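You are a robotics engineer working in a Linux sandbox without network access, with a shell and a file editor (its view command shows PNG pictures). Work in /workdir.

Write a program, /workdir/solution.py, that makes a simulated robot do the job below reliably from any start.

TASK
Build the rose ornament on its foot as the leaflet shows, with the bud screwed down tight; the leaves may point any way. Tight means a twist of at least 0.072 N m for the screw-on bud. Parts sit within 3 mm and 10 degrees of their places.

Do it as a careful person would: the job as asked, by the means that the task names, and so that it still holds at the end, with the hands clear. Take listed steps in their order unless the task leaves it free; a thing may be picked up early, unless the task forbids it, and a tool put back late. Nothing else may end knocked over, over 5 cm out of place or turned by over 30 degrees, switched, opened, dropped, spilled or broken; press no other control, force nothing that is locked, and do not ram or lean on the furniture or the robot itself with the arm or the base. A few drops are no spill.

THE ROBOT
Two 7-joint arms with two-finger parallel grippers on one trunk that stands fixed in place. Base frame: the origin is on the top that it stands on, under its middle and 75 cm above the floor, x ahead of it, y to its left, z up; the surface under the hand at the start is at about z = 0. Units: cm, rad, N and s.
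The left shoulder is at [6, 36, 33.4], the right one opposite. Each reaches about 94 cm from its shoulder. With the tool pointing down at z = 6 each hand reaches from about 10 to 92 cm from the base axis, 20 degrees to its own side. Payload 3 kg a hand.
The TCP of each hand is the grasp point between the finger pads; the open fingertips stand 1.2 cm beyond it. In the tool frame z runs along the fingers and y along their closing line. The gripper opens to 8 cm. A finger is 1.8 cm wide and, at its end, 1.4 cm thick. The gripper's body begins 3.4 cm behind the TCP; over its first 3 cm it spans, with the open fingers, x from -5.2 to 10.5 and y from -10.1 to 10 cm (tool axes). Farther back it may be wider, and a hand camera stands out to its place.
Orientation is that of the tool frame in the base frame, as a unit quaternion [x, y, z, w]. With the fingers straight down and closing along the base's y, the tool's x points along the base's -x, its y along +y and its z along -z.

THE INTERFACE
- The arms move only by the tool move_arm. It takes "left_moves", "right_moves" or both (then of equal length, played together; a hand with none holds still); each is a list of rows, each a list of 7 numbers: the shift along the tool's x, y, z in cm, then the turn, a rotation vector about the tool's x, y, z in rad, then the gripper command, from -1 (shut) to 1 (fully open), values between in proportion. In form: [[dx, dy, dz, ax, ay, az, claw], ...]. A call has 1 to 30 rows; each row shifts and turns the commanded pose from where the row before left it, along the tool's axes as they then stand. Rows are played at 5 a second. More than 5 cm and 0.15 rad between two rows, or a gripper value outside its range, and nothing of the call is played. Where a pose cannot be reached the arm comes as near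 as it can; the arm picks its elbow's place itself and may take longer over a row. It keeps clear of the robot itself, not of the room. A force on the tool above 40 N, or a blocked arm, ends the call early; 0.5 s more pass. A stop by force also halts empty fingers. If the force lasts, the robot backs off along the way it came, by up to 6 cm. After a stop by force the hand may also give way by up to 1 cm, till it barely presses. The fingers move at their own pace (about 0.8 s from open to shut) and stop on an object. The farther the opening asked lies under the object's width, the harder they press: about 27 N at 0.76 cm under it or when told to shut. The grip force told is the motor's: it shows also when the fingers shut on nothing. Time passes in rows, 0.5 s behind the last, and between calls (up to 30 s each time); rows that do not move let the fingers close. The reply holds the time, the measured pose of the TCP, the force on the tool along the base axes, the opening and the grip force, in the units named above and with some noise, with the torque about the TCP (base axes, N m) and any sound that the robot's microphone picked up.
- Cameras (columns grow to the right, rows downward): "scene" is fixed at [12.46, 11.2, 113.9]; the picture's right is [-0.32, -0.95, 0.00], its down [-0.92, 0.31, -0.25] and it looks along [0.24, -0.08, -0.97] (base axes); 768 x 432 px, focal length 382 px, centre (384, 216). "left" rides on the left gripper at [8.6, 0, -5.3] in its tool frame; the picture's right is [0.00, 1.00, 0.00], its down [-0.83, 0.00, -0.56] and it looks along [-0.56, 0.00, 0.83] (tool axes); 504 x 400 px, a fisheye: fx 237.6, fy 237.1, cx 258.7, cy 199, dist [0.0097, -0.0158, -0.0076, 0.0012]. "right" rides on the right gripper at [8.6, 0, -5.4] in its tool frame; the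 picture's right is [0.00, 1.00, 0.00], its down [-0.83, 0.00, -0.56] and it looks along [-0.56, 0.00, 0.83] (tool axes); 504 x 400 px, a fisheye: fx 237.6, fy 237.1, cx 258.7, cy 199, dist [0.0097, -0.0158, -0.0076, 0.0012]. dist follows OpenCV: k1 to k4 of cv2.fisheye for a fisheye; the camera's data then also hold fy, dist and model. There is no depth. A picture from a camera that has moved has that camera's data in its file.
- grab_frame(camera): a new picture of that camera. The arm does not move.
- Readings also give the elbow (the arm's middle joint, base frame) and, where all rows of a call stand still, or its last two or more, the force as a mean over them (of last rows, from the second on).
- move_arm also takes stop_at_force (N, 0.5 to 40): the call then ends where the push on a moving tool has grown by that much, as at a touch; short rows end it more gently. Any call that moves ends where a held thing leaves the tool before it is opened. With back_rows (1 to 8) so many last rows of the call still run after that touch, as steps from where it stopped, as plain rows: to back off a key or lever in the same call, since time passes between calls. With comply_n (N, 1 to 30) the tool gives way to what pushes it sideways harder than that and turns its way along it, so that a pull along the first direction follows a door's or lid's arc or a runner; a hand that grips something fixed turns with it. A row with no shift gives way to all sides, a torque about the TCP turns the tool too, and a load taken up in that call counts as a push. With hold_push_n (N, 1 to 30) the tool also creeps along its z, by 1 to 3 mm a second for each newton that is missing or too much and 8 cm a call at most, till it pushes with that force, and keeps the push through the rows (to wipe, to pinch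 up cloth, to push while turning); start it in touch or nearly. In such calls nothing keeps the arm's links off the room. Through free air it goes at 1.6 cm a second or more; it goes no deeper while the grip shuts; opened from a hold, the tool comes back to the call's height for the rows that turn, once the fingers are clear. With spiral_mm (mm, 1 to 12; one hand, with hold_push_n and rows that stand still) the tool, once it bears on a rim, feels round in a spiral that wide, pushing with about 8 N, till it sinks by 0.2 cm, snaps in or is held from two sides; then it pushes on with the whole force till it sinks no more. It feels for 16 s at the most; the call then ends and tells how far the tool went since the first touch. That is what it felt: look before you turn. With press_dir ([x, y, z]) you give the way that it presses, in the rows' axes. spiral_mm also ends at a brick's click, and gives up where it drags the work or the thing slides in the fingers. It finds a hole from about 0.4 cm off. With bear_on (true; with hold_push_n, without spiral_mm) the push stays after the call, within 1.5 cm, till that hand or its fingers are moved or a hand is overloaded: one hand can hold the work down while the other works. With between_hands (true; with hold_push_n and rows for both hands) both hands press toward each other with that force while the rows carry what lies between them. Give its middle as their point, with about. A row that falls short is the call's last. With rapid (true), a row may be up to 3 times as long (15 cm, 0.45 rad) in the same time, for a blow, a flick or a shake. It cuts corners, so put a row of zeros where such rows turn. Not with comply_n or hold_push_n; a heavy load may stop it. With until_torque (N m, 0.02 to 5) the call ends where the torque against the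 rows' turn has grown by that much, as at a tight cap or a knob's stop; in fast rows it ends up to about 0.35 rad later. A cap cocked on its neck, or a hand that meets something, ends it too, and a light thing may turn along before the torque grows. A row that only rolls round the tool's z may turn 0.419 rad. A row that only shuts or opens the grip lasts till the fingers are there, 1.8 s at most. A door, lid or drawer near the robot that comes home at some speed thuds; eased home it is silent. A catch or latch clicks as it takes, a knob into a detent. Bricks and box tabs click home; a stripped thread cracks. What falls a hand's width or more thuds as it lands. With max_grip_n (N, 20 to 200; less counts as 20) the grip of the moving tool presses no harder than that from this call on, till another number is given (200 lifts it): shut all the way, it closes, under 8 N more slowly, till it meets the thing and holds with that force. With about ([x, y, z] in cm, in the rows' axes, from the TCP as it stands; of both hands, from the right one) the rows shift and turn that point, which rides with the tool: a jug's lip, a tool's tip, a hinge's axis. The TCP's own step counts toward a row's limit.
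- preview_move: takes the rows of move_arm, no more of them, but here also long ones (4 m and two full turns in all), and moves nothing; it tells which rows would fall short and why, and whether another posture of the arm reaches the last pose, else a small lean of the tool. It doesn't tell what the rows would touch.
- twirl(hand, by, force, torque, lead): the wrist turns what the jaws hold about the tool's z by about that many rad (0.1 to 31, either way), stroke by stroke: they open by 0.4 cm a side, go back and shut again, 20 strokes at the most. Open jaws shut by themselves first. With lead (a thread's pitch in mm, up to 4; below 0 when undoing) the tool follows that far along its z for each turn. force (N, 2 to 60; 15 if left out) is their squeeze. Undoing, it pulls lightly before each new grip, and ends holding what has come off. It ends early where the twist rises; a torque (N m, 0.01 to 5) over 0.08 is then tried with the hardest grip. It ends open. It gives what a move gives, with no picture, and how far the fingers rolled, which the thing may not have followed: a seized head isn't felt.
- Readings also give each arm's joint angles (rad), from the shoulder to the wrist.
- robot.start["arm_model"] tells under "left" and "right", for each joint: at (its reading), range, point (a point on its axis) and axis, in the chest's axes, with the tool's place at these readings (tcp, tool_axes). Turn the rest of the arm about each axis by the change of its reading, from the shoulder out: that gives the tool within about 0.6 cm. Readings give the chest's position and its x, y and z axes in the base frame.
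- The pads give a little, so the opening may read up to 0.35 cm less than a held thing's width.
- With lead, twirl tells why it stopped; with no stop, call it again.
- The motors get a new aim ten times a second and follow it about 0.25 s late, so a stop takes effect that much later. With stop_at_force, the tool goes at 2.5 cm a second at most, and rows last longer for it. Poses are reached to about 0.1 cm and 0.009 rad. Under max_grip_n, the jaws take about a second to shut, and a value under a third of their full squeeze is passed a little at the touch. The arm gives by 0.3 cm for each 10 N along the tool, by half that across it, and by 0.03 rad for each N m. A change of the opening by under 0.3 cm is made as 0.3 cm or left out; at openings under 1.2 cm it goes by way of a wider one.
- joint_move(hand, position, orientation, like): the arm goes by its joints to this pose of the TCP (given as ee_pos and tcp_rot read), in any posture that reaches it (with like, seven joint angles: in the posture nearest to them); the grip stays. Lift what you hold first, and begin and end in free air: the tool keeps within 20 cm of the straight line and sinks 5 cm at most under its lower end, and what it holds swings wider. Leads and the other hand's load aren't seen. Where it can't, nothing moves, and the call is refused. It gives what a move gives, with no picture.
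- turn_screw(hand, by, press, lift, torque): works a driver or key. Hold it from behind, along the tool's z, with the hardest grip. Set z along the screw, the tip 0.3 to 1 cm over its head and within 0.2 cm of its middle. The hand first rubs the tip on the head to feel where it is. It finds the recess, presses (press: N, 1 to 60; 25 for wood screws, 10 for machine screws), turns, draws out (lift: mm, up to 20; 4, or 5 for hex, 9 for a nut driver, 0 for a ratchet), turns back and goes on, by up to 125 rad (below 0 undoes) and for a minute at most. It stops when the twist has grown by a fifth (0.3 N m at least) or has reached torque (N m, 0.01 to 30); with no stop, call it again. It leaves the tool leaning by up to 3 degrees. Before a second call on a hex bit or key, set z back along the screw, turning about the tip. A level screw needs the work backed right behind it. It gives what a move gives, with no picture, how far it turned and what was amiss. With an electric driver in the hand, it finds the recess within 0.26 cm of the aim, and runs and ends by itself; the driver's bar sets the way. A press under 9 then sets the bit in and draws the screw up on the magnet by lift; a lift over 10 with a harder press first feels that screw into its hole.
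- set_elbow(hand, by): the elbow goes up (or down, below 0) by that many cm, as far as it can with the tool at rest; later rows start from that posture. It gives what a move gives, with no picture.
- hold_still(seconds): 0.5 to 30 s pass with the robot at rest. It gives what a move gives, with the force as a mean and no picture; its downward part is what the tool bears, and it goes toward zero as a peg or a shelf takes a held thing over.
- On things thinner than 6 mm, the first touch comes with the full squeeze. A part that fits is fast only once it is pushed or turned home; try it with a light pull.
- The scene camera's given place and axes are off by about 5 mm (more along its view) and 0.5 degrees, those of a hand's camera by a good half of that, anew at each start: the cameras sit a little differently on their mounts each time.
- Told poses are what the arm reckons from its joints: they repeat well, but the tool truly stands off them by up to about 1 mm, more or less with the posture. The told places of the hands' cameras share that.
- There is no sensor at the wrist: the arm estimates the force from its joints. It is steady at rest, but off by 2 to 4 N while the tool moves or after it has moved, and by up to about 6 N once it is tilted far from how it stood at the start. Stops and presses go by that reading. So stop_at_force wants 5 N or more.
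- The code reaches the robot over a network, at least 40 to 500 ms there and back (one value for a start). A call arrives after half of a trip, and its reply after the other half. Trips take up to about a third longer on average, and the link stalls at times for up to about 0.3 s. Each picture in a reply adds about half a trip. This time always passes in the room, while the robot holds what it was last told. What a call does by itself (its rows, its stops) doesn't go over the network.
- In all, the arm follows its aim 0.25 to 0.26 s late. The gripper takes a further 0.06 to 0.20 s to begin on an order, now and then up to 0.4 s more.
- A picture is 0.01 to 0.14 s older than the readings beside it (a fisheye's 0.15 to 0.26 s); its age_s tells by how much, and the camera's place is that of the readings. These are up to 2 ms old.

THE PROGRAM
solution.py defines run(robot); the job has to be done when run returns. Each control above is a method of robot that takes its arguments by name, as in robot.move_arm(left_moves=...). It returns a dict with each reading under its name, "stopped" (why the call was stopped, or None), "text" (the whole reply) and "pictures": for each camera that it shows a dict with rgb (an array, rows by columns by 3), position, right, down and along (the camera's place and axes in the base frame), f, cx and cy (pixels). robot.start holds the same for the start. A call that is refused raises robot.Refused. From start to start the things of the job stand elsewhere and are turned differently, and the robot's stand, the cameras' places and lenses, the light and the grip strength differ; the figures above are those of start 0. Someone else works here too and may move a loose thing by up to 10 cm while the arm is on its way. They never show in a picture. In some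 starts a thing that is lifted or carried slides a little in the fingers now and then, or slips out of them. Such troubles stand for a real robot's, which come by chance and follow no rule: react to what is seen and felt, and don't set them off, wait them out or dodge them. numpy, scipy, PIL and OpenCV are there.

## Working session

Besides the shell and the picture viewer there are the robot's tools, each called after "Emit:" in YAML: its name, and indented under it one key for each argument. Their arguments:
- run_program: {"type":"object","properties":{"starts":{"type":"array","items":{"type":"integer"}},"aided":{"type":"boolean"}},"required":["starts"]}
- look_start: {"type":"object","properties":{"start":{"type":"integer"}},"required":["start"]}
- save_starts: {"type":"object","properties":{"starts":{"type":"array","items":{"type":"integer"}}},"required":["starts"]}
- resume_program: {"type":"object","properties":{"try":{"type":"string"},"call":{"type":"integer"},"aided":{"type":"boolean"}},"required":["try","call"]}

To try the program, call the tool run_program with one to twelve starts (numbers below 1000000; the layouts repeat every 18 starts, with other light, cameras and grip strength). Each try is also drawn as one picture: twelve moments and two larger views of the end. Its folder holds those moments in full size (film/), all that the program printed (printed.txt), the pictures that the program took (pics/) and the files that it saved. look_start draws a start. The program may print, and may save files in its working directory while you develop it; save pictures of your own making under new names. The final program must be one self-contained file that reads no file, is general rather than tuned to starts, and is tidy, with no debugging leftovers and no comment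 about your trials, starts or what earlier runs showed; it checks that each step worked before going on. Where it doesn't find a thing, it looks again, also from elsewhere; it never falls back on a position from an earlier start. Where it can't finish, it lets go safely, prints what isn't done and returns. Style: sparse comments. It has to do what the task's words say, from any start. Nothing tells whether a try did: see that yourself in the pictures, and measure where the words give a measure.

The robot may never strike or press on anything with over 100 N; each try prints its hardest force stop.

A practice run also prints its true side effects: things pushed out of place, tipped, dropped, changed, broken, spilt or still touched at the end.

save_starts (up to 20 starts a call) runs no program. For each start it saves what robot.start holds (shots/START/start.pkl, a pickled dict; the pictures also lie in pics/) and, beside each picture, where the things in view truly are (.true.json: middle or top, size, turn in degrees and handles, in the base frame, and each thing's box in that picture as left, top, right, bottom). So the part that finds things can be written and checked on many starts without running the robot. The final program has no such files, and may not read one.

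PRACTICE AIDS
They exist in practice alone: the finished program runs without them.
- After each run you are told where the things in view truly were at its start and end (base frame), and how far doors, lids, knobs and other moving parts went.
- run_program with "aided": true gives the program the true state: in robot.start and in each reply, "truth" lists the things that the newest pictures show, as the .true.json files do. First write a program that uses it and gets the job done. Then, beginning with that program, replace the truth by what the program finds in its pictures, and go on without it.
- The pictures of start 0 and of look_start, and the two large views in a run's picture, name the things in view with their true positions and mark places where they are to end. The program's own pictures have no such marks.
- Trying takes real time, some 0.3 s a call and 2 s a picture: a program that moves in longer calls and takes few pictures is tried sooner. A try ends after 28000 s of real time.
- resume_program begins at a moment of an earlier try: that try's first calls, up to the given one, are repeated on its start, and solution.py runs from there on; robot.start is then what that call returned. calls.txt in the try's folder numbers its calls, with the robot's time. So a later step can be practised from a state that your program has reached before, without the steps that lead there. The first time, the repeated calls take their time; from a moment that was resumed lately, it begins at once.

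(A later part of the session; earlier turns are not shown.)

```bash
cd /workdir; cat src/j_table.py; cat x_dev.py
```

```text
# Where the left camera surveys from and what it looks at; the right one mirrors that.
LOOKOUTS = np.array([[[40, 8, 40], [36, 16, 0]], [[28, 14, 42], [32, 24, 0]], [[42, 40, 40], [36, 32, 0]],
                     [[32, 56, 44], [32, 48, 0]]], float)


class Table:
    """What is known of the table, and the ways of looking at it."""

    def __init__(self, rig):
        self.rig = rig
        self.foot, self.built, self.loose, self.refuted = None, {}, {}, []
        self.clutter = lattice((14, 80), (-78, 78), (22, 23), 2).reshape(-1, 3)
        self.uneven, self.surveys, self.surveyed, self.bud_axis = None, 0, set(), np.zeros(3)
        self.refresh()

    def ornament(self):
        if self.foot is None:
            return []
        parts = [(SHAPES[name], self.foot @ offset) for name, offset in self.built.items()]
        return [(SHAPES["foot"], self.foot), (SHAPES["stem"], self.foot)] + parts

    def bodies(self, without=None):
        return self.ornament() + [(SHAPES[name], ways[0][1]) for name, ways in self.loose.items() if name != without]

    def points(self, without=None):
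        return np.concatenate([np.zeros((0, 3))] + [apply(T, shape.cloud) for shape, T in self.bodies(without)])

    def solids(self, without):
        """Points on the other parts, and on the bounds within which the robot lets no hand come."""
        arc = (PEDESTAL - 0.1) * np.array([heading(a) for a in np.arange(-1.6, 1.6, 0.08)])
        bounds = [arc + arm.shoulder * [1, 1, 0] + z * Z for arm in self.rig.arms.values() for z in range(1, 24)]
        return np.concatenate([self.points(without)[::2], *bounds])

    def around(self, name, T):
        """The solids and the clutter near a part."""
        return [points[np.linalg.norm(points - T[:3, 3], axis=1) < 42] for points in (self.solids(name), self.clutter)]

    def refresh(self, *more):
        self.rig.obstacles = cKDTree(np.concatenate([self.clutter, self.points(), *more]))

    def on_axis(self, z):
        return self.foot[:3, 3] * [1, 1, 0] + z * Z

    def top(self):
        return max(apply(T, shape.points)[:, 2].max() for shape, T in self.ornament())

    def from_stem(self, name, T):
        return (middle_of(name, T) - self.foot[:3, 3]) * [1, 1, 0]

    def free_places(self, without):
        """A few places on the table with room round them, well away from the foot, each after its cost."""
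        places = lattice((32, 56), (-44, 45), (0, 1), 2).reshape(-1, 3)
        room = cKDTree(np.concatenate([self.clutter, self.points(without)])[:, :2]).query(places[:, :2])[0]
        plain = cKDTree(self.uneven[:, :2]).query(places[:, :2])[0]
        worth = np.minimum(room, 14) + 2 * np.minimum(plain, 6) - 0.1 * np.abs(places[:, 0] - 42)
        cramped = (room < SHAPES[without].radius + 1.5) | (plain < 3.5)
        worth[cramped | (np.linalg.norm(places - self.on_axis(0), axis=1) < 22)] = 0
        chosen = []
        while worth.max() > 0 and len(chosen) < 3:
            place = places[worth.argmax()]
            chosen.append((0.25 * (26 - worth.max()), place))
            worth[np.linalg.norm(places - place, axis=1) < 12] = 0
        return chosen

    def survey(self):
        """Looks over the whole table with both hands, from a little elsewhere each time."""
        rig, views = self.rig, []
        wander = 6 * heading(2.4 * self.surveys) * (self.surveys > 0)
        for hand in HANDS:
            rig.use(hand)
            rig.jaws(hand, 8)
            own = []
            for eye, target in (LOOKOUTS + wander) * [1, rig.arms[hand].side, 1]:
                q, found = rig.arms[hand].postures([rig.aim(hand, target, eye, X)])
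                if found[0] and rig.clearance(hand, q)[0] > 0 and rig.reach(hand, q[0]):
                    own.append(rig.look(hand))
            if rig.table_tint[hand] is None:
                own.append(rig.view(hand, rig.robot.start))
                rig.calibrate(hand, own)
            views += own
        self.surveys += 1
        survey = Survey(views)
        self.find_foot(survey)
        wanted = [name for name in SEAT if name not in self.built]
        self.loose = survey.find(wanted, self.ornament(), self.refuted)
        self.surveyed = set(self.loose)
        clutter = survey.clutter(self.points()[::3])
        bases = np.array([arm.shoulder[:2] for arm in rig.arms.values()])
        self.clutter = clutter[np.linalg.norm(clutter[:, None, :2] - bases, axis=-1).min(1) > 11]
        self.uneven = survey.uneven()
        self.refresh()
        self.measure_foot()

    def fit_ornament(self, T, views, reaches, spread=SLIDING, hiding=()):
        riders = [(SHAPES[name], offset) for name, offset in self.built.items() if name != "leaf collar"]
        if "leaf collar" in self.built:
            hiding = [*hiding, (SHAPES["leaf collar"], T @ self.built["leaf collar"])]
        return fit(SHAPES["foot"], T, views, reaches, spread, hiding, [(SHAPES["stem"], np.eye(4))] + riders)

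    def turnings(self, T, count=6):
        """The ornament's pose with the turns that its sepals and petals could tell apart."""
        yaws = wrap(np.arange(count) * FIFTH / count, FIFTH)
        return [T @ pose(rot(yaw * Z)) for yaw in yaws] if "sepal star" in self.built else [T]

    def yaw_shown(self, view):
        fits = [self.fit_ornament(T, [view], (7, 4, 3, 2), FLAT) for T in self.turnings(self.foot, 12)]
        return yaw_of(max(fits, key=second)[0])

    def find_foot(self, survey):
        starts = [pose(None, T[:3, 3] * [1, 1, 0]) for _, _, T in survey.guesses("foot")]
        if self.foot is not None:
            starts = [self.foot] + [pose(self.foot[:3, :3], T[:3, 3]) for T in starts]
        fits = [self.fit_ornament(U, survey.nearest_views(T[:3, 3]), (5, 3, 2)) for T in starts for U in self.turnings(T)]
        T, score = max(fits, key=second, default=(None, 0))
        if score < 0.45:
            raise Trouble("the foot is not to be seen")
        self.foot = T

    def measure_foot(self):
        """The stem's place and turn, from three sides."""
        views = []
        for _ in range(3):
            views.append(self.glance(self.on_axis(15.5), (15, 19, 24), (32, 45), apart=views))
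        T, score = self.fit_ornament(self.foot, views, (10, 6, 3, 2))
        if "sepal star" in self.built:
            T, score = max((self.fit_ornament(U, views, (6, 3, 2), FLAT) for U in self.turnings(T)), key=second)
        else:
            bare = SEAT[next(name for name in SEAT if name not in self.built)] + 1.5
            turn = wrap(stem_yaw(views, T[:3, 3] * [1, 1, 0], max(bare, 7)) - yaw_of(T), FIFTH)
            T, score = self.fit_ornament(T @ pose(rot(turn * Z)), views, (3, 2, 2))
        if score < 0.38:
            raise Trouble("the foot is not where it was seen")
        self.foot = pose(rot(yaw_of(T) * Z), T[:3, 3] * [1, 1, 0])
        self.refresh()

    def foot_shift(self, view, hiding=()):
        """How far the view shows the ornament off its place, or None if it is not about there."""
        T, score = self.fit_ornament(self.foot, [view], (7, 4, 3, 2), hiding=hiding)
        shift = (T[:3, 3] - self.foot[:3, 3]) * [1, 1, 0]
        return shift if score > 0.45 and np.linalg.norm(shift) < 0.8 else None

    def track_foot(self, view, hiding=()):
        shift = self.foot_shift(view, hiding)
        if shift is None:
            raise Trouble("the foot has been moved")
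        self.foot = shifted(self.foot, shift * np.interp(np.linalg.norm(shift), (0.35, 0.55), (0.3, 0.8)))

    def lookout(self, target, distances, elevations, apart, bearing):
        """The best place for a camera: its cost, the hand and the posture."""
        rig = self.rig
        ways = list(itertools.product(distances, elevations, np.arange(0, 360, 20) * DEG, (1, -1)))
        eyes = np.array([target + d * (math.cos(e * DEG) * heading(a) + math.sin(e * DEG) * Z) for d, e, a, _ in ways])
        far, _, side, upright = np.array(ways).T
        cost = 0.12 * (far - far.min()) + 0.5 * (upright < 0)
        cost += 0.15 * np.maximum(0, self.top() + 5 - eyes[:, 2]) * (np.linalg.norm(eyes - self.on_axis(18), axis=1) < 25)
        for view in apart:
            taken = math.atan2(*(view.eye - target)[1::-1])
            cost += 3 * np.maximum(0, 1.5 - np.abs(wrap(side - taken)))
        if bearing is not None:
            cost += 3 * wrap(side - bearing) ** 2
        sight = target + unit(eyes - target)[:, None] * np.arange(7, 15)[:, None]
        cost += 4 * (rig.obstacles.query(sight, distance_upper_bound=3)[0].min(1) < 1.5)
        options = []
        for hand in HANDS:
            q, found = rig.arms[hand].postures([rig.aim(hand, target, eye, up * Z) for eye, up in zip(eyes, upright)])
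            total = np.where(found, cost + rig.effort(hand, q, 1.2) + 0.4 * rig.resting(hand), np.inf)
            options.append((total.min(), hand, q[total.argmin()]))
        return min(options, key=first)

    def glance(self, target, distances, elevations, apart=(), bearing=None):
        """A close view of the target: from another side than the given views, or from near the given bearing."""
        for ways in [(distances, elevations)] * 2 + [((20, 26, 34), (35, 50, 65, 80))] * 3:
            cost, hand, q = self.lookout(target, *ways, apart, bearing)
            if np.isfinite(cost):
                self.rig.use(hand)
                if self.rig.reach(hand, q):
                    return self.rig.look(hand)
        raise Trouble("there is no place to look from")

    def inspect(self, name):
        """A loose part's pose, from two close views. A round one that lies has its x pointing up."""
        for _ in range(2):
            if name not in self.loose:
                self.survey()
        if name not in self.loose:
            raise Trouble("the %s is not to be seen" % name)
        T = self.loose[name][0][1]
        target, views = middle_of(name, T), []
        self.refuted.append((name, target))
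        for end in (1, -1):
            if name == "bud" and abs(T[2, 2]) < 0.7:
                views.append(self.glance(target, (19, 23, 27), (38, 48), bearing=math.atan2(end * T[1, 2], end * T[0, 2])))
            else:
                views.append(self.glance(target, (18, 23), (52, 68), apart=views))
        hiding = self.bodies(without=name)
        fits = [(odd, *best_rest(name, T, views, (10, 6, 3, 2, 2), hiding)) for odd, T in self.loose[name]]
        _, score, T = max(fits, key=lambda entry: entry[1] - entry[0] / 2)
        if score < 0.6:
            del self.loose[name]
            raise Trouble("the %s is not where it was seen" % name)
        self.refuted.pop()
        if name == "bud" and right_way(T, views) + 0.03 * T[:3, 2] @ self.bud_axis < 0:
            T = fit(SHAPES[name], end_for_end(T), views, (5, 3, 2, 2), RESTING, hiding)[0]
        if SHAPES[name].fold == 0 and abs(T[2, 2]) < 0.7:
            T = pose(frame(T[:3, 2], np.cross(T[:3, 2], Z)), T[:3, 3])
        self.loose[name] = [(0, T)]
        self.refresh()
        return T

    def confirm(self, name, T, view, either_way):
        """A part's pose, from the view of the hand that is about to take it."""
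        hiding = self.bodies(without=name)
        U, score = fit(SHAPES[name], T, [view], (8, 5, 3, 2, 2), RESTING, hiding)
        if score < 0.5 or gap(T, U)[0] > 0.7:
            raise Trouble("the %s has been moved" % name)
        if name == "bud":
            self.bud_axis = -U[:3, 2] * (not either_way and right_way(U, [view]) < 0)
            if self.bud_axis.any():
                raise Trouble("the bud lies the other way round")
        return U

    def stranded(self, name):
        """Whether the part lies on the ornament, and not in its place."""
        return name in self.loose and middle_of(name, self.loose[name][0][1])[2] > 8

    def on_stem(self, name):
        """Looks for a part on the ornament. It counts as built if it is in its place, else as loose. False if it isn't there."""
        shape, views = SHAPES[name], []
        seats = (SEAT[name], STUD) if name == "bud" else (SEAT[name],)
        yaws = range(0, 180, 20) if name == "leaf collar" else (0,)
        starts = [self.foot @ pose(rot(yaw * DEG * Z), z * Z) for yaw in yaws for z in seats]
        self.built.pop(name, None)
        self.loose.pop(name, None)
        self.refresh(*(apply(at_height(self.foot, z), shape.cloud) for z in (SEAT[name], STEM_TOP)))
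        for count in range(1, 6):
            elevations = (30, 42) if count < 4 else (55, 68)
            views.append(self.glance(middle_of(name, starts[0]), (20, 24, 28), elevations, apart=views[-2:]))
            if (shift := self.foot_shift(views[-1], [(shape, starts[0])] * (name != "leaf collar"))) is not None:
                views[-1].T = shifted(views[-1].T, -shift)
            if count < 5:
                T, score = max((fit(shape, T, views, (8, 5, 3, 2, 2), THREADED, self.ornament()) for T in starts), key=second)
            else:
                T, score = search(shape, self.on_axis(max(14, SEAT[name] + 3.5)), views, self.ornament())
            off = np.linalg.norm(T[:3, 3] - self.on_axis(np.clip(T[2, 3], seats[0], seats[-1])))
            if score > 0.6 and off < 0.3 and angle_between(T[:3, 2], Z) < 5 * DEG:
                self.built[name] = at_height(inv(self.foot) @ T, np.clip(T[2, 3], seats[0], seats[-1]))
                break
        else:
            if score > 0.64 + 0.04 * doubts(self.refuted, name, T):
                self.loose[name] = [(0, end_for_end(T) if name == "bud" and T[2, 2] < 0 else T)]
                self.refuted.append((name, middle_of(name, T)))
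        self.refresh()
        return name in self.built or name in self.loose


# ---- development harness (not part of the solution) ----
import sys, time, pickle, traceback
np.set_printoptions(precision=2, suppress=True, linewidth=220)
TRUE = {'ornament foot':'foot','long stem sleeve':'long sleeve','leaf collar':'leaf collar','short stem sleeve':'short sleeve','sepal star':'sepal star','large petal cup':'large cup','medium petal cup':'medium cup','small petal cup':'small cup','screw-on bud':'bud'}
DEV = dict(views=[], truth={}, fits=[], clock=0)
_run = run
def _callers(n=2, skip=2):
    f = sys._getframe(skip); out = []
    while f and len(out) < n:
        if not f.f_code.co_name.startswith(('<', '_')): out.append(f.f_code.co_name)
        f = f.f_back
    return '<'.join(out)
def _name(shape): return next(n for n, s in SHAPES.items() if s is shape)
def _err(name, T):
    t = DEV['truth'].get(name)
    if t is None: return ''
    sh = SHAPES[name]; c = middle_of(name, T)
    if name == 'foot': c = T[:3, 3] + 8.7 * Z
    c0 = np.array(t['centre'], float)
    if sh.fold == 5:
        R = rot(t['yaw'] * DEG * Z); p = apply(T, sh.points) @ R; c = R @ ((p.min(0) + p.max(0)) / 2) if t['tilt'] < 3 else c
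    s = 'err %s tilt %.0f/%s' % (c - c0, math.degrees(angle_between(T[:3, 2], Z)), t['tilt'])
    if sh.fold == 5 or name == 'foot': s += ' dyaw %.0f' % wrap(math.degrees(math.atan2(T[1, 0], T[0, 0])) - t['yaw'] - 18, 72)
    return s
def _wrap_fit(fn, score_first):
    def g(shape, T, views, *a, **k):
        r = fn(shape, T, views, *a, **k)
        U, sc = r[::-1] if score_first else r
        who = _callers(3)
        if not who.startswith('judged') and 'find<' not in who and not who.endswith('find'):
            name = _name(shape)
            ids = [next((i for i, v in enumerate(DEV['views']) if v['view'] is w), -1) for w in views]
            DEV['fits'].append((who, name, U, ids, sc))
            d = gap(T, U)
            print('   fit#%d %s %s v%s %.2f moved %.2f/%.1f %s' % (len(DEV['fits']) - 1, who.rsplit('<', 1)[0], name, ids, sc, d[0], math.degrees(d[1]), _err(name, U)))
        return r
    return g
fit = _wrap_fit(fit, False); settle = _wrap_fit(settle, True)
class Spy:
    def __init__(s, robot): s._r = robot; s.start = robot.start; s.Refused = robot.Refused; s.n = 0
    def __getattr__(s, k):
        f = getattr(s._r, k)
        def g(**a):
            s.n += 1
            try: r = f(**a)
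            except s.Refused as e:
                print('  REFUSED', k, _callers(4), e, a.get('hand'), np.array(a.get('like', 0)), np.array(a.get('position', 0))); raise
            DEV['clock'] = r.get('clock', 0); DEV['calls'] = s.n
            if k == 'grab_frame' or r.get('truth'):
                for t in r.get('truth') or []:
                    if t['name'] in TRUE: DEV['truth'][TRUE[t['name']]] = t
            h = s.h = a.get('hand') or ('left' if 'left_moves' in a else 'right' if 'right_moves' in a else getattr(s, 'h', 'left'))
            extra = [l for l in r['text'].split('\n') if l and not l.startswith(('clock', 'left_', 'right_', 'chest', 'stopped', 'strokes', 'stops so far', 'left joints allow', 'right joints allow')) and k != 'grab_frame' and not (l.startswith('hardest') and l in DEV.setdefault('seen', set()))]
            DEV.setdefault('seen', set()).update(extra)
            if r.get('stopped') or extra or _callers(1) in ('tighten',) or 'drag' in _callers(4) or 'hand_over' in _callers(6) or (k == 'move_arm' and 'max_grip_n' in a) or 'until_torque' in a:
                print('  call %d %s %s %s F%s M%s w%s %s %s' % (s.n, k, _callers(4), np.array(r.get(h + '_ee_pos', 0)), r.get(h + '_wrist_force'), r.get(h + '_moment'), r.get(h + '_grip_width'), (r.get('stopped') or '')[:110], extra))
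            return r
        return g
_look = Rig.look
def look(self, hand):
    v = _look(self, hand); DEV['views'].append(dict(view=v, hand=hand, who=_callers(3), truth=dict(DEV['truth'])))
    for d in DEV['views'][:-16]: d['view'].smooth = d['view']._masks = None
    return v
Rig.look = look
def _trace(cls, name, show=lambda r: ''):
    f = getattr(cls, name)
    def g(self, *a, **k):
        print('%s %s  t=%.0f call %s cpu %.0f' % (name, [x for x in a if isinstance(x, str)], DEV['clock'], DEV.get('calls'), time.process_time()))
        r = f(self, *a, **k)
        if show(r): print('  ->', show(r))
        return r
    g.__name__ = '_' + name; g.__code__ = g.__code__.replace(co_name='_g')
    setattr(cls, name, g)
_trace(Job, 'add'); _trace(Job, 'shift'); _trace(Job, 'plan_shift', lambda p: p and '%s %s rest %s axis %s' % (p[0].hand, p[0].grasp.kind, p[2][:3, 3], p[2][:3, 2])); _trace(Job, 'screw'); _trace(Job, 'recover'); _trace(Table, 'survey')
_trace(Job, 'thread'); _trace(Job, 'stand'); _trace(Table, 'on_stem'); _trace(Job, 'take_off'); _trace(Job, 'plan_handover', lambda p: 'q %s taker %s %s' % (p[0], p[1].grasp.kind, p[1].posture)); _trace(Job, 'plan_drag', lambda p: '%s by %s lift %s q %s' % (p.hand, p.grasp.kind, p.lift, p.posture))
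_take = Job.take
def take(self, name, T, p, **k):
    print('take %s: %s kind %s sweep %.1f/%.2f lift %s q %s' % (name, p.hand, p.grasp.kind, *gap(p.grasp.sweep, np.eye(4)), p.lift, p.posture)); return _take(self, name, T, p, **k)
take.__code__ = take.__code__.replace(co_name='_t'); Job.take = take
_ys = Table.yaw_shown
def ys(self, view):
    t0 = time.process_time(); n = len(DEV['fits']); out = sys.stdout; sys.stdout = open('/dev/null', 'w'); y = _ys(self, view); sys.stdout = out
    sc = sorted((f[4] for f in DEV['fits'][n:]), reverse=True); del DEV['fits'][n:]; tr = DEV['truth']
    if 'bud' in tr and 'foot' in tr: print('  YAW %.1f true foot %s cup %s rel %s scores %s cpu %.1f' % (wrap(math.degrees(y) - 18, 72), wrap(tr['foot']['yaw'], 72), wrap(tr['large cup']['yaw'], 72), (tr['bud']['yaw'] - tr['foot']['yaw']) % 360, np.array(sc), time.process_time() - t0))
    return y
Table.yaw_shown = ys
_recover = Job.recover
DEV['states'] = []
def _rec(self):
    DEV['states'].append(pickle.dumps(dict(table={k: v for k, v in self.table.__dict__.items() if k != 'rig'}, reading={k: v for k, v in self.rig.reading.items() if k.startswith(HANDS)}, failed=self.tried, held={h: x and tuple(x) for h, x in self.held.items()}, load=self.rig.load, camera=self.rig.camera, tint=self.rig.table_tint, calls=DEV.get('calls'))))
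    if len(DEV['states']) > MAXT + 1: raise RuntimeError('too many troubles')
    return _recover(self)
Job.recover = _rec
MAXT = 7
def run(robot):
    sys.stdout = open('log.txt', 'w', buffering=1)
    try:
        _run(Spy(robot))
    except Exception:
        traceback.print_exc(file=sys.stdout)
    print('END t=%.0f cpu %.0f' % (DEV['clock'], time.process_time()), {n: (t['centre'], t['yaw'], t['tilt'], t['foot_top_z'][0]) for n, t in DEV['truth'].items()})
    V = [dict(d, view={k: x for k, x in d['view'].__dict__.items() if k not in ('smooth', '_masks')}) for d in DEV['views']]
    pickle.dump((V, DEV['fits']), open('dev.pkl', 'wb')); pickle.dump(DEV['states'], open('states.pkl', 'wb'))
```

```bash
cd /workdir; sed -n 1,330p src/k_job.py
```

```text
Pick = namedtuple("Pick", "hand grasp posture lift")
# Where a hand can put back what it holds, and how far it opens to let go.
Hold = namedtuple("Hold", "origin opening")
NEAR, APART, CRAMPED = 3.5, 12, 4
# A bud that lies nearer than this to the stem would be hemmed in by the leaves and petals.
HEMMED = 17.5
# The bud runs free for this many radians; the rest is turned with the foot pressed down, or the foot would turn too.
THREAD = 36.5


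class Job:
    """Builds the rose, part by part."""

    def __init__(self, robot):
        self.rig = Rig(robot)
        self.table = Table(self.rig)
        self.way_out = dict.fromkeys(HANDS, ())
        self.held = dict.fromkeys(HANDS)
        self.tried, self.early_shifts = [], 0
        self.astray = self.tight = False

    def go(self, hand, *way, **options):
        rig = self.rig
        if not rig.line(hand, *way, **options) and (rig.reading["stopped"] or not rig.line(hand, way[-1], **options)):
            raise Trouble("the %s hand did not get there: %s" % (hand, rig.reading["stopped"] or "it fell short"))

    def feel(self, hand, goal, step=0.3):
        """Goes gently toward the goal until something is in the way. Returns how much was left to go."""
        left = gap(self.rig.tool(hand), goal)[0]
        for _ in range(4):
            self.rig.line(hand, goal, step=step, stop_at_force=6)
            before, left = left, gap(self.rig.tool(hand), goal)[0]
            if not self.rig.reading["stopped"] or left < 0.15 or before - left < 0.2:
                break
        return left

    def leave(self, hand):
        way, self.way_out[hand] = self.way_out[hand], ()
        if len(way):
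            self.go(hand, *way)

    def way_off(self, name, tools, opening):
        """Where the hand goes first once it has let go on the stem. A leaf has to slide off the lower finger lengthwise."""
        if name == "leaf collar" and opening < 3:
            return shifted(tools, 5.5 * unit((tools[..., :3, 3] - self.table.on_axis(0)) * [1, 1, 0]) - 0.6 * Z)
        return backed(tools, 4 * (opening < 3))

    def placings(self, name, G, opening):
        """For each turn on the stem: the part's pose at height zero, how far down the hand can take it, and its way off."""
        table = self.table
        yaws = np.arange(5) * FIFTH if SHAPES[name].fold == 5 else np.arange(0, 360, 20) * DEG
        seats = np.array([table.foot @ pose(rot(yaw * Z)) for yaw in yaws])
        if name in WALLS and opening < 3:
            lowest = np.full(len(seats), min(SEAT[name] + 0.6, SHOULDER - 0.48))
        else:
            heights = [19, 18, 16.8] if name == "bud" else [*np.arange(18, SEAT[name] + 0.3, -0.6), SEAT[name] + 0.1]
            tools, solids = np.array([at_height(seats, z) @ G for z in heights]), table.solids(name)
            clear = (hand_gap(tools, opening, solids) > 0.25) & (hand_bottom(tools, opening) > 2)
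            if opening < 3:
                clear &= hand_gap(self.way_off(name, tools, opening), opening, solids) > 0.25
            lowest = np.append(np.inf, heights)[np.logical_and.accumulate(clear, 0).sum(0)]
            good = lowest <= (heights[-1] if name == "bud" else SHOULDER - 1.2)
            seats, lowest = seats[good], lowest[good]
        return seats, lowest, self.way_off(name, at_height(seats, lowest) @ G, opening)

    def over(self, seats, G):
        """The tool's poses with the part just over the ornament, and a little off from there."""
        above = at_height(seats, self.table.top() + 1.5) @ G
        return above, shifted(backed(above, 4), 2.5 * Z)

    def plan_place(self, hand, name, G, placings):
        """The easiest of the placings: its cost, the posture to begin in, the part's pose and its lowest height."""
        rig, (seats, lowest, off) = self.rig, placings
        if not len(seats):
            return np.inf, None, None, None
        above, ready = self.over(seats, G)
        down = at_height(seats, lowest) @ G
        q, found = rig.arms[hand].postures(ready)
        passed, good = rig.follow(hand, q, [above, (above + down) / 2, down, off])
        cost = rig.effort(hand, q) + rig.arms[hand].strain(passed[:, 2]) + 0.05 * (lowest - SEAT[name])
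        room = np.minimum(rig.working_room(hand, passed[:, 2]), rig.working_room(hand, passed[:, 3]))
        cost[~(found & good) | (room < 0.5)] = np.inf
        i = cost.argmin()
        return cost[i], q[i], seats[i], lowest[i]

    def roomy(self, name, T, grasps, around):
        """Those of the grasps of the part at T that the hand has room for, each after its cost."""
        floor, lying = BOARD * (apply(T, SHAPES[name].points)[:, 2].min() > 0.5), abs(T[2, 2]) < 0.7
        for grasp in grasps:
            tool = T @ grasp.tool
            back = max(0, floor + 0.3 - hand_bottom(tool, grasp.opening)) / max(-tool[2, 2], 0.01)
            if tool[2, 2] > -0.45 or back > (0.75 if grasp.width > 1 else 0.3):
                continue
            tool = backed(tool, back)
            cost = crowding([backed(tool, by) for by in (0, NEAR / 2, NEAR)], grasp.opening, *around)
            if np.isfinite(cost):
                cost += grasp.cost + 0.5 * back + self.mistrust(tool) + abs(tool[2, 1]) * (grasp.width > 1) * lying
                pinches_more = self.table.stranded(name) and hand_gap(tool, grasp.width, around[0]) < 0
                yield cost + pinches_more, grasp._replace(tool=inv(T) @ tool)

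    def mistrust(self, tool):
        return sum(2 for tried in self.tried if np.all(np.less(gap(tried, tool), (1.5, 0.3))))

    def lifts(self, T):
        """The ways up from a part, as shifts: straight, higher than the ornament, or away from an arm's base."""
        up, high = (max(2, z - T[2, 3]) * Z for z in (11, self.table.top() + 4))
        if T[2, 3] > 8:
            return [np.maximum(high, 8 * Z)]
        away = min((T[:3, 3] - arm.shoulder for arm in self.rig.arms.values()), key=np.linalg.norm) * [1, 1, 0]
        asides = [rot(turn * Z) @ unit(away) for turn in (0, 0.9, -0.9) if np.linalg.norm(away) < 28]
        return [up, high] + [up + 9 * aside for aside in asides] + [up + 5 * Z + 4 * aside for aside in asides]

    def reachings(self, T, options, around):
        """Which arm can carry out each option: a cost, a grasp and three poses to pass. The easiest come first."""
        if not options:
            return []
        rig, picks = self.rig, {}
        near, tools, ends = np.swapaxes([way for _, _, way in options], 0, 1)
        for lift, hand in itertools.product(self.lifts(T), HANDS):
            arm, hover = rig.arms[hand], shifted(near, lift)
            q, found = arm.postures(hover)
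            passed, good = rig.follow(hand, q, [(hover + near) / 2, near, tools, ends, shifted(ends, lift)])
            room = np.min([rig.working_room(hand, passed[:, k]) for k in (0, 2, 3)], 0)
            effort = rig.effort(hand, q) + arm.strain(passed[:, 2]) + 0.04 * np.linalg.norm(lift)
            for i in np.flatnonzero(found & good & (room > 0.3) & np.isfinite(effort)):
                (cost, grasp, _), known = options[i], picks.get((hand, i), (np.inf,))
                if cost + effort[i] < known[0]:
                    way = np.array([shifted(P, share * lift) for P in (near[i], ends[i]) for share in (0.3, 0.65, 1)])
                    cost += effort[i] + 0.5 * crowding(way, grasp.opening, *around)
                    picks[hand, i] = min(known, (cost, Pick(hand, grasp, q[i], lift)), key=first)
        return sorted((pick for pick in picks.values() if np.isfinite(pick[0])), key=first)

    def pickings(self, name, T, grasps, most=None):
        """The ways to take the part at T, as (cost, pick); the easiest come first."""
        around = self.table.around(name, T)
        options = [(cost, grasp, [backed(T @ grasp.tool, NEAR), T @ grasp.tool, shifted(T @ grasp.tool, 1.5 * Z)])
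                   for cost, grasp in itertools.islice(self.roomy(name, T, grasps, around), most)]
        return self.reachings(T, options, around)

    def fingertips(self, point, around):
        """Poses of the open hand with a fingertip at the point, each after its cost."""
        tools = shifted(touches(), point)
        for tool in tools[hand_bottom(tools, 8) > BOARD + 0.3]:
            if np.isfinite(cost := crowding([tool], 8, *around)):
                yield cost + self.mistrust(tool), tool

    def plan_drag(self, name, T):
        """A fingertip's place, behind a part that lies or on one that stands; its kind is the shift to where there is room."""
        solids, clutter = around = self.table.around(name, T)
        cloud, middle, lying = apply(T, SHAPES[name].cloud), middle_of(name, T) * [1, 1, 0], abs(T[2, 2]) < 0.7
        others, floor, shifts = cKDTree(np.concatenate(around)[:, :2]), cloud[:, 2].min(), []
        for far, turn in itertools.product((4.5, 9)[:1 + (floor > 0.5)], range(0, 360, 20)):
            by = far * heading(turn * DEG)
            rooms = others.query((middle + np.linspace(0, 1, 8)[:, None] * by)[:, :2])[0]
            if rooms.min() > 1.5 and rooms[-1] > rooms[0] - 0.5:
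                cost = min((cost for cost, _ in self.roomy(name, shifted(T, by), plain_grasps(name), around)), default=6)
                shifts.append((cost - 0.3 * rooms[-1] + 0.1 * far + 2 * lying * abs(unit(by) @ T[:3, 2]), by))
        # A fingertip may come twice as deep into the clutter's rim as a grasp.
        around, options, tips = (solids, clutter[::2]), [], None
        for cost, by in sorted(shifts, key=first)[:6]:
            if lying:
                ahead, aside = ((cloud - middle) @ way for way in (unit(by), np.cross(Z, unit(by))))
                point, spared = middle + (ahead[abs(aside) < 1.2].min() - 0.8) * unit(by) + (max(floor, 0.4) + 0.9) * Z, cloud
            else:
                central = np.linalg.norm(cloud[:, :2] - middle[:2], axis=1) < 1.7
                point, spared = middle + cloud[central, 2].max() * Z, cloud[~central]
            if lying or tips is None:
                tips = list(itertools.islice(self.fingertips(point, (np.concatenate([solids, spared]), around[1])), 150))
            for room, tool in tips:
                way = np.array([shifted(tool, 3 * Z), tool, shifted(tool, by / 2), shifted(tool, by)])
                if np.isfinite(total := cost + room + crowding(way, 8, *around) + crowding(way[:1], 8, cloud, cloud[:0])):
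                    options.append((total, Grasp(by, inv(T) @ tool, 8, 8, 0), way[[0, 1, 3]]))
        picks = self.reachings(T, options, around)
        if not picks:
            raise Trouble("there is no way to get at the %s" % name)
        return picks[0][1]

    def plan_pick(self, name, T):
        """The easiest grasp with which the part can also be put on the stem, after its cost."""
        nominal = {grasp.kind: grasp for grasp in GRASPS[name]}
        placings, costs, best = {}, {}, (np.inf, None)
        picks = self.pickings(name, T, plain_grasps(name))
        for cost, pick in picks:
            if cost >= min(best[0], picks[0][0] + CRAMPED):
                break
            grasp = nominal[pick.grasp.kind]
            if grasp.kind not in placings:
                placings[grasp.kind] = self.placings(name, grasp.tool, grasp.opening)
            key = pick.hand, grasp.kind
            if key not in costs:
                costs[key] = self.plan_place(pick.hand, name, grasp.tool, placings[grasp.kind])[0]
            if cost + costs[key] < best[0]:
                best = cost + costs[key], pick
        return best

    def plan_shift(self, name, T):
        """A grasp, and the posture and pose in which it lays the part down where it is easy to take."""
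        rig, table, shape = self.rig, self.table, SHAPES[name]
        picks = self.pickings(name, T, plain_grasps(name))
        if shape.fold == 0 and (not picks or picks[0][0] > CRAMPED):
            picks += self.pickings(name, T, sweeps(name, T), 80)
        if not picks:
            return ()
        attitudes = [levelled(shape, T, 0, 0.98 if name == "bud" else 0.7)] + [np.eye(4)] * int(name != "bud" and T[2, 2] < 0.7)
        rests, worth = [], []
        for (cost, place), U, yaw in itertools.product(table.free_places(name), attitudes, range(0, 360, 45)):
            rests.append(pose(rot(yaw * DEG * Z), place) @ shifted(U, middle_of(name, U) * [-1, -1, 0]))
            worth.append(cost + self.plan_pick(name, rests[-1])[0])
        # A pose from which the part can't be put on is worth as much as it shortens the way to one from which it can.
        worth = [min(cost + (U is not V) * (5 + 3 * gap(U, V)[1]) for cost, V in zip(worth, rests)) for U in rests]
        points, best = np.concatenate([table.solids(name), table.clutter]), (np.inf,)
        for cost, pick in sorted(picks, key=first)[:24]:
            if cost + min(worth, default=np.inf) >= best[0]:
                break
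            tools, opening = np.array(rests) @ inv(pick.grasp.sweep) @ pick.grasp.tool, pick.grasp.opening
            fall = np.maximum(0, 0.15 - hand_bottom(tools, opening))
            q, found = rig.arms[pick.hand].postures(at_height(tools, 15))
            passed, good = rig.follow(pick.hand, q, [at_height(tools, 9), tools])
            good &= found & (fall < 0.6) & (hand_gap(tools, opening, points) > 1)
            good &= rig.working_room(pick.hand, passed[:, -1]) > 0.3
            total = np.where(good, cost + np.array(worth) + 3 * fall + rig.effort(pick.hand, q), np.inf)
            i = total.argmin()
            best = min(best, (total[i], pick, q[i], shifted(rests[i], fall[i] * Z)), key=first)
        return best[1:]

    def plan_handover(self, name, giver, G):
        """The giving arm's posture and the other hand's pick, for a meeting over a free part of the table."""
        rig, table, taker, rng = self.rig, self.table, other(giver), np.random.default_rng(0)
        points = apply(G, hand_points(rig.opening(giver) + 1.5))
        rooms = [hand_gap(np.array([g.tool, backed(g.tool, NEAR)]), g.opening, points).min() for g in GRASPS[name]]
        grasps = [(grasp.cost + 1 / room, grasp) for room, grasp in zip(rooms, GRASPS[name]) if room > 0.6]
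        meetings = np.tile(np.eye(4), (12000, 1, 1))
        meetings[:, :3, :3] = Rotation.from_quat(rng.normal(size=(12000, 4))).as_matrix()
        meetings[:, :3, 3] = rng.uniform((32, -36, 16), (56, 36, 36), (12000, 3))
        free = cKDTree([place[:2] for _, place in table.free_places(name)] + [self.held[giver].origin[:2, 3]])
        risks = 0.05 * meetings[:, 2, 3] + 0.15 * free.query(meetings[:, :2, 3])[0]

        def handy(hand, tools):
            return (tools[:, 2, 2] < 0.3) & (tools[:, 1, 2] * rig.arms[hand].side < 0)

        best = (np.inf,)
        for cost, grasp in sorted(grasps, key=first)[:10]:
            tried = np.flatnonzero(handy(giver, meetings @ G) & handy(taker, meetings @ grasp.tool))
            tried = tried[risks[tried].argsort()[:240]]
            if not len(tried):
                continue
            tools = meetings[tried] @ grasp.tool
            giving, given = rig.arms[giver].postures(meetings[tried] @ G)
            q, found = rig.arms[taker].postures(backed(tools, APART))
            passed, good = rig.follow(taker, q, [backed(tools, APART / 2), tools])
            good &= given & found & (rig.clearance(taker, q, giving) > 0) & (rig.working_room(taker, passed[:, -1]) > 1)
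            cost += self.plan_place(taker, name, grasp.tool, self.placings(name, grasp.tool, grasp.opening))[0]
            total = np.where(good, cost + risks[tried] + rig.effort(giver, giving) + rig.effort(taker, q), np.inf)
            i = total.argmin()
            best = min(best, (total[i], giving[i], Pick(taker, grasp, q[i], None)), key=first)
        if not np.isfinite(best[0]):
            raise Trouble("the %s can't be passed to the other hand" % name)
        return best[1:]

    def grip(self, name, T, pick, either_way=False):
        """Closes the fingers on the part. Returns the tool's pose in the part's axes."""
        rig, hand, grasp, cloud = self.rig, pick.hand, pick.grasp, SHAPES[name].cloud
        rig.travel(hand, pick.posture)
        rig.jaws(hand, grasp.opening)
        self.way_out[hand] = [rig.tool(hand)]
        if self.feel(hand, backed(T @ grasp.tool, NEAR), 0.5) > 0.5:
            self.tried.append(T @ grasp.tool)
            raise Trouble("something is in the way to the %s" % name)
        T = self.table.confirm(name, T, rig.look(hand), either_way)
        goal = T @ grasp.tool
        self.tried.append(goal)
        self.way_out[hand] = [backed(goal, NEAR), *self.way_out[hand]]
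        self.go(hand, backed(goal, NEAR - 0.5))
        if self.feel(hand, goal) > 0.7:
            raise Trouble("the fingers can't get round the %s" % name)
        self.held[hand] = Hold(rig.tool(hand), grasp.opening)
        if abs(rig.jaws(hand, 0, max_grip_n=20) - grasp.width) > 0.6 or rig.reading["stopped"]:
            raise Trouble("the fingers missed the %s" % name)
        G = inv(T @ grasp.sweep) @ rig.tool(hand)
        rig.load[hand] = apply(inv(G), cloud[::1 + len(cloud) // 60])
        return G

    def take(self, name, T, pick, rest=None):
        """Grips the part and lifts it, for the stem or to lay it at rest. Returns the tool's pose in the part's axes."""
        rig, table, hand = self.rig, self.table, pick.hand
        rig.use(hand)
        G, tool = self.grip(name, T, pick, either_way=rest is not None), rig.tool(hand)
        self.astray = table.stranded(name)
        if self.astray:
            self.held[hand] = Hold(rest @ G, pick.grasp.opening)
        del table.loose[name]
        table.refresh()
        away = table.from_stem(name, T)
        far = np.linalg.norm(away)
        lifted = shifted(tool, 1.5 * Z + max(0, 7.5 + SHAPES[name].radius - far) * (not self.astray) * unit(away))
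        self.way_out[hand] = [shifted(lifted, pick.lift)]
        self.go(hand, shifted(tool, 1.5 * Z), lifted, step=0.5)
        self.go(hand, self.way_out[hand].pop(), step=2)
        return self.in_hand(hand, name, G)

    def hand_over(self, name, giver, G):
        """Passes a part that is held by its underside to the other hand. Returns that hand's pick and how it holds it."""
        rig = self.rig
        q, pick = self.plan_handover(name, giver, G)
        rig.travel(giver, q)
        G = self.in_hand(giver, name, G)
        G = self.grip(name, rig.tool(giver) @ inv(G), pick)
        origin = pose(frame(-Z, Y), self.held[giver].origin[:3, 3])
        origin[2, 3] -= apply(origin, rig.load[pick.hand])[:, 2].min()
        self.held[pick.hand] = Hold(origin, pick.grasp.opening)
        self.way_out = {giver: [backed(rig.tool(giver), APART)], pick.hand: ()}
        self.let_go(giver)
        self.leave(giver)
        rig.use(pick.hand)
        return pick, self.in_hand(pick.hand, name, G)

    def in_hand(self, hand, name, G, view=None):
        """How the part now sits in the hand."""
        view = view or self.rig.look(hand)
        score, T = between_fingers(SHAPES[name], view.tool @ inv(G), view)
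        if score < 0.55:
            raise Trouble("the %s does not sit in the hand as it should" % name)
        return inv(T) @ view.tool

    def let_go(self, hand, opening=None):
        self.rig.jaws(hand, opening or self.held[hand].opening)
        self.held[hand] = self.rig.load[hand] = None
```

```bash
cd /workdir; sed -n 330,620p src/k_job.py
```

```text
    def set_down(self, hand, goal):
        """Lowers what is held to where the tool's goal has it rest, lets go and draws back."""
        self.way_out[hand] = [self.rig.tool(hand)]
        self.go(hand, shifted(goal, 2.5 * Z), step=1.5)
        self.feel(hand, goal)
        tool = self.rig.tool(hand)
        self.way_out[hand] = [backed(tool, NEAR), at_height(backed(tool, NEAR), 16)]
        self.let_go(hand)
        self.leave(hand)
        return tool

    def drag(self, name, T):
        """Draws or pushes a part that can't be gripped out of its corner, with a fingertip."""
        rig, (hand, touch, posture, lift) = self.rig, self.plan_drag(name, T)
        tool, by, standing = T @ touch.tool, touch.kind, abs(T[2, 2]) > 0.7
        self.tried.append(tool)
        rig.use(hand)
        rig.travel(hand, posture)
        rig.jaws(hand, 8)
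        self.way_out[hand] = [shifted(tool, 3 * Z), rig.tool(hand)]
        if self.feel(hand, shifted(tool, 3 * Z), 0.5) > 0.5 or self.feel(hand, shifted(tool, -0.8 * standing * Z), 0.2) > 1.5:
            raise Trouble("the fingertip does not get to the %s" % name)
        tool = rig.tool(hand)
        rig.line(hand, shifted(tool, by), step=0.4, stop_at_force=15)
        self.way_out[hand] = [shifted(rig.tool(hand), 3 * Z), shifted(rig.tool(hand), lift)]
        self.table.loose[name] = [(0, shifted(T, (rig.tool(hand) - tool)[:3, 3] * [1, 1, 0]))]
        self.table.refresh()
        self.leave(hand)

    def shift(self, name, T):
        """Lays the part down elsewhere."""
        if not (plan := self.plan_shift(name, T)):
            return self.drag(name, T)
        pick, q, rest = plan
        G = self.take(name, T, pick, rest=rest)
        self.rig.travel(pick.hand, q)
        G = self.in_hand(pick.hand, name, G)
        self.table.loose[name] = [(0, self.set_down(pick.hand, rest @ G) @ inv(G))]
        self.table.refresh()

    def sight(self, hand, name, G):
        """Looks at the held part and at the foot, from aside if the one hides the other. Returns how the part is held."""
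        rig, table, ready = self.rig, self.table, self.rig.tool(hand)
        aside = 6 * unit(np.cross(Z, (ready @ rig.camera[hand])[:3, 3] - table.on_axis(0)))
        tools = np.array([ready, shifted(ready, 2 * Z + aside), shifted(ready, 2 * Z - aside)])
        for k, q in enumerate(rig.follow(hand, np.tile(rig.joints(hand), (3, 1)), [tools])[0][:, 0]):
            if k == 0 or rig.reach(hand, q):
                view = rig.look(hand)
                G = self.in_hand(hand, name, G, view)
                with suppress(Trouble):
                    table.track_foot(view, [(SHAPES[name], view.tool @ inv(G))])
                    return G
        raise Trouble("the foot has been moved")

    def put_on(self, name, pick, G):
        """Threads the held part on the stem and lets it go."""
        rig, table, hand = self.rig, self.table, pick.hand
        cost, q, seat, lowest = self.plan_place(hand, name, G, self.placings(name, G, pick.grasp.opening))
        if not np.isfinite(cost):
            raise Trouble("the %s can't be put on as it is held" % name)
        turn = inv(table.foot) @ seat
        self.astray = True
        rig.travel(hand, q)
        G = self.sight(hand, name, G)
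        above, ready = self.over(table.foot @ turn, G)
        self.way_out[hand] = [above, ready]
        self.go(hand, ready, above, step=1.5)
        if name == "bud":
            self.stand(hand, turn, G)
        else:
            self.thread(hand, name, turn, G, lowest)
        if name in WALLS:
            # A finger that opened between two cups' petals would wedge there.
            self.go(hand, shifted(rig.tool(hand), 0.25 * Z))
        out = self.way_off(name, rig.tool(hand), pick.grasp.opening)
        self.way_out[hand] = [out, at_height(out, max(ready[2, 3], table.top() + 10))]
        self.let_go(hand, 1.4 if name in WALLS else None)
        self.leave(hand)

    def thread(self, hand, name, turn, G, lowest):
        """Lowers the part on the stem, feeling for the stem's end and then for its flats."""
        rig, table = self.rig, self.table
        at_top = [pose(None, aside) for aside in spiral(0.2, 12)]
        at_shoulder = [pose(None, aside) for aside in spiral(0.055, 36)]
        if SHAPES[name].fold == 5:
            at_shoulder = [pose(None, aside) for aside in spiral(0.1, 20)]
            at_shoulder[8:8] = [pose(rot(sign * angle * DEG * Z)) for angle in (7, 14, 21, 28, 35) for sign in (1, -1)]
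        foot = centre = table.foot
        start, deepest = STEM_TOP + 0.4, (np.inf, foot)
        while True:
            self.go(hand, at_height(foot @ turn, start) @ G, step=0.5)
            if self.feel(hand, at_height(foot @ turn, lowest) @ G, 0.25) > 0.25:
                with suppress(Trouble):
                    G = self.in_hand(hand, name, G)
            T = rig.tool(hand) @ inv(G)
            reached = T[2, 3]
            if reached < max(lowest + 0.25, SHOULDER - 1.2) and angle_between(T[:3, 2], Z) < 6 * DEG:
                table.foot = foot
                return
            on_top = reached > STEM_TOP - 0.25
            if not on_top and start > STEM_TOP:
                centre, start = foot, SHOULDER + 0.9
            deepest = min(deepest, (reached, pose(centre[:3, :3], foot[:3, 3])), key=first)
            tries = at_top if on_top else at_shoulder
            if not tries:
                raise Trouble("the %s does not go on the stem" % name)
            change = tries.pop(0)
            foot = (centre if change[:3, 3].any() else deepest[1]) @ change
            self.go(hand, at_height(T, max(start, reached + 0.3)) @ G, step=0.5)
            G = self.in_hand(hand, name, G)

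    def stand(self, hand, turn, G):
        """Stands the bud on the stud. It sinks lower there than at the first touch, which is with its rim."""
        rig, table, heights = self.rig, self.table, []
        for aside in [0.5 * unit(rig.tool(hand)[:3, 1] * [1, 1, 0]), np.zeros(3), *spiral(0.09, 40)]:
            seat = shifted(table.foot, aside) @ turn
            self.go(hand, at_height(seat, STEM_TOP + 0.6) @ G, step=0.5)
            self.feel(hand, at_height(seat, STUD - 0.5) @ G, 0.25)
            heights.append(rig.tool(hand)[2, 3])
            if heights[-1] < heights[0] - 0.25 and (rig.tool(hand) @ inv(G))[2, 3] < STEM_TOP - 0.1:
                table.foot = shifted(table.foot, aside)
                return
            self.go(hand, shifted(rig.tool(hand), 0.6 * Z), step=0.5)
            held = self.in_hand(hand, "bud", G)
            if gap(inv(held), inv(G))[0] > 0.4:
                G = held
        raise Trouble("the bud does not go on the stud")

    def add(self, name):
        table = self.table
        T = table.inspect(name)
        pick = self.plan_pick(name, T)[1]
        if pick:
            G = self.take(name, T, pick)
        elif T[2, 2] < -0.5 and (picks := self.pickings(name, T, plain_grasps(name))):
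            pick = picks[0][1]
            pick, G = self.hand_over(name, pick.hand, self.take(name, T, pick))
        else:
            return table.survey() if table.surveyed != set(table.loose) else self.shift(name, T)
        self.put_on(name, pick, G)
        self.locate(name)

    def take_off(self, name):
        """Lifts off a part that lies askew on the ornament, and checks the one below it."""
        table = self.table
        self.shift(name, table.loose[name][0][1])
        if table.built:
            self.locate(list(table.built)[-1])

    def locate(self, name):
        """Finds a part anew: on the ornament if it may have got there, else with everything on the table."""
        table = self.table
        if not (self.astray and table.on_stem(name)):
            self.astray = bool(table.built)
            table.survey()
        self.astray = name not in table.built and (name not in table.loose or table.stranded(name))

    def screw(self):
        """Screws the bud down from above, then tightens it while pressing the foot to the table."""
        rig, table = self.rig, self.table
        grip = table.on_axis(table.built["bud"][2, 3] + 5.0)
        tools = np.array([pose(rot(yaw * DEG * Z) @ DOWN, grip) for yaw in range(0, 360, 20)])
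        options = []
        for hand in HANDS:
            q, found = rig.arms[hand].postures(backed(tools, 6))
            middle = (rig.arms[hand].low[6] + rig.arms[hand].high[6]) / 2
            cost = np.where(found, rig.effort(hand, q) + 0.5 * (q[:, 6] - middle) ** 2, np.inf)
            options += [(c, hand, posture, tool) for c, posture, tool in zip(cost, q, tools)]
        cost, hand, q, tool = min(options, key=first)
        if not np.isfinite(cost):
            raise Trouble("no hand gets over the bud")
        rig.use(hand)
        rig.travel(hand, q)
        rig.jaws(hand, 5)
        table.track_foot(rig.look(hand))
        tool[:2, 3] = table.foot[:2, 3]
        self.go(hand, backed(tool, 4))
        self.way_out[hand] = [backed(tool, 8)]
        if self.feel(hand, tool) > 0.4:
            raise Trouble("the fingers can't get round the bud")
        rolled = 0
        for _ in range(7):
            rig.reading = rig.robot.twirl(hand=hand, by=min(14, THREAD - rolled), force=15, torque=0.06, lead=1.4)
            if rig.reading["stopped"] or (rolled := rolled + rig.reading["fingers rolled"]) > THREAD - 0.5:
                break
        self.way_out[hand] = [backed(rig.tool(hand), 8)]
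        rig.jaws(hand, 4.8)
        rig.roll(hand, q[6])
        tool = pose(frame(-Z, rig.tool(hand)[:3, 1]), table.on_axis(SEAT["bud"] + 5.1))
        self.way_out[hand] = [backed(tool, 8)]
        tight = self.tighten(hand, tool)
        self.leave(hand)
        table.measure_foot()
        self.astray = True
        self.locate("bud")
        if not (tight and "bud" in table.built and table.built["bud"][2, 3] < SEAT["bud"] + 0.25):
            raise Trouble("the bud is not screwed down")
        self.tight = True

    def tighten(self, hand, tool):
        """Turns the bud in short strokes while pressing the foot down. True once the whole ornament has turned along,
        by more than the cups' play: under that press this takes several times the twist that counts as tight."""
        rig, yaws = self.rig, []
        for _ in range(20):
            self.go(hand, tool, step=1.0)
            yaws.append(self.table.yaw_shown(rig.look(hand)))
            turned = wrap(np.array(yaws) - yaws[-1], FIFTH) / DEG
            if len(yaws) > 2 and turned[:2].min() > 7 and turned[-2] > 2:
                return True
            if abs(rig.jaws(hand, 0, max_grip_n=45) - 3.0) < 0.5:
                rig.play(hand, [[0] * 6 + [-1]] * 8 + [[0, 0, 0, 0, 0, 0.04, -1]] * 6, hold_push_n=10)
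            rig.jaws(hand, 4.8)
        return False

    def recover(self):
        """Puts back what is held and takes the hands out of the work."""
        rig = self.rig
        rig.pause()
        for hand in HANDS:
            if self.held[hand] and (rig.opening(hand) < 0.12 or rig.load[hand] is None):
                self.let_go(hand)
            self.leave(hand)
        for hand, hold in self.held.items():
            if hold:
                rig.use(hand)
                hover = at_height(hold.origin, max(16, hold.origin[2, 3] + 9))
                if max(gap(at_height(rig.tool(hand), hover[2, 3]), hover)) > 0.5:
                    rig.travel(hand, rig.arms[hand].postures([hover])[0][0])
                self.set_down(hand, hold.origin)
                self.astray = False

    def step(self, name):
        """The next thing to do, with the named part next in turn."""
        bud = self.table.loose.get("bud")
        hemmed = bud and np.linalg.norm(self.table.from_stem("bud", bud[0][1])) < HEMMED
        if name is None:
            self.screw()
        elif self.table.stranded(name):
            print("The %s lies askew on the ornament." % name)
            self.take_off(name)
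        elif name != "bud" and hemmed and self.early_shifts < 3:
            self.early_shifts += 1
            self.shift("bud", self.table.inspect("bud"))
        else:
            self.add(name)

    def run(self):
        rig, table = self.rig, self.table
        for hand in HANDS:
            rig.line(hand, at_height(rig.tool(hand), 42))
        steps, known = Counter(), False
        while not self.tight:
            name = next((name for name in SEAT if name not in table.built), None)
            steps[name] += 1
            if steps[name] > 20:
                return self.give_up()
            try:
                if known:
                    self.step(name)
                else:
                    self.recover()
                    self.locate(name or "bud")
                    known = True
            except (Trouble, rig.robot.Refused) as trouble:
                print("Trouble:", trouble)
                known = False
        self.withdraw()
        print("The rose is built and its bud is tight.")

    def withdraw(self):
        for hand in HANDS:
            with suppress(Trouble):
                self.rig.use(hand)

    def give_up(self):
        with suppress(Trouble):
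            self.recover()
        for hand in filter(self.held.get, HANDS):
            self.feel(hand, at_height(self.rig.tool(hand), 1.5), 0.5)
            self.let_go(hand)
            self.rig.line(hand, shifted(self.rig.tool(hand), 12 * Z))
        self.withdraw()
        missing = [name for name in SEAT if name not in self.table.built]
        print("Not done: " + "".join("the %s is not on the stem, " % name for name in missing) + "the bud is not tight.")


def run(robot):
    Job(robot).run()
```

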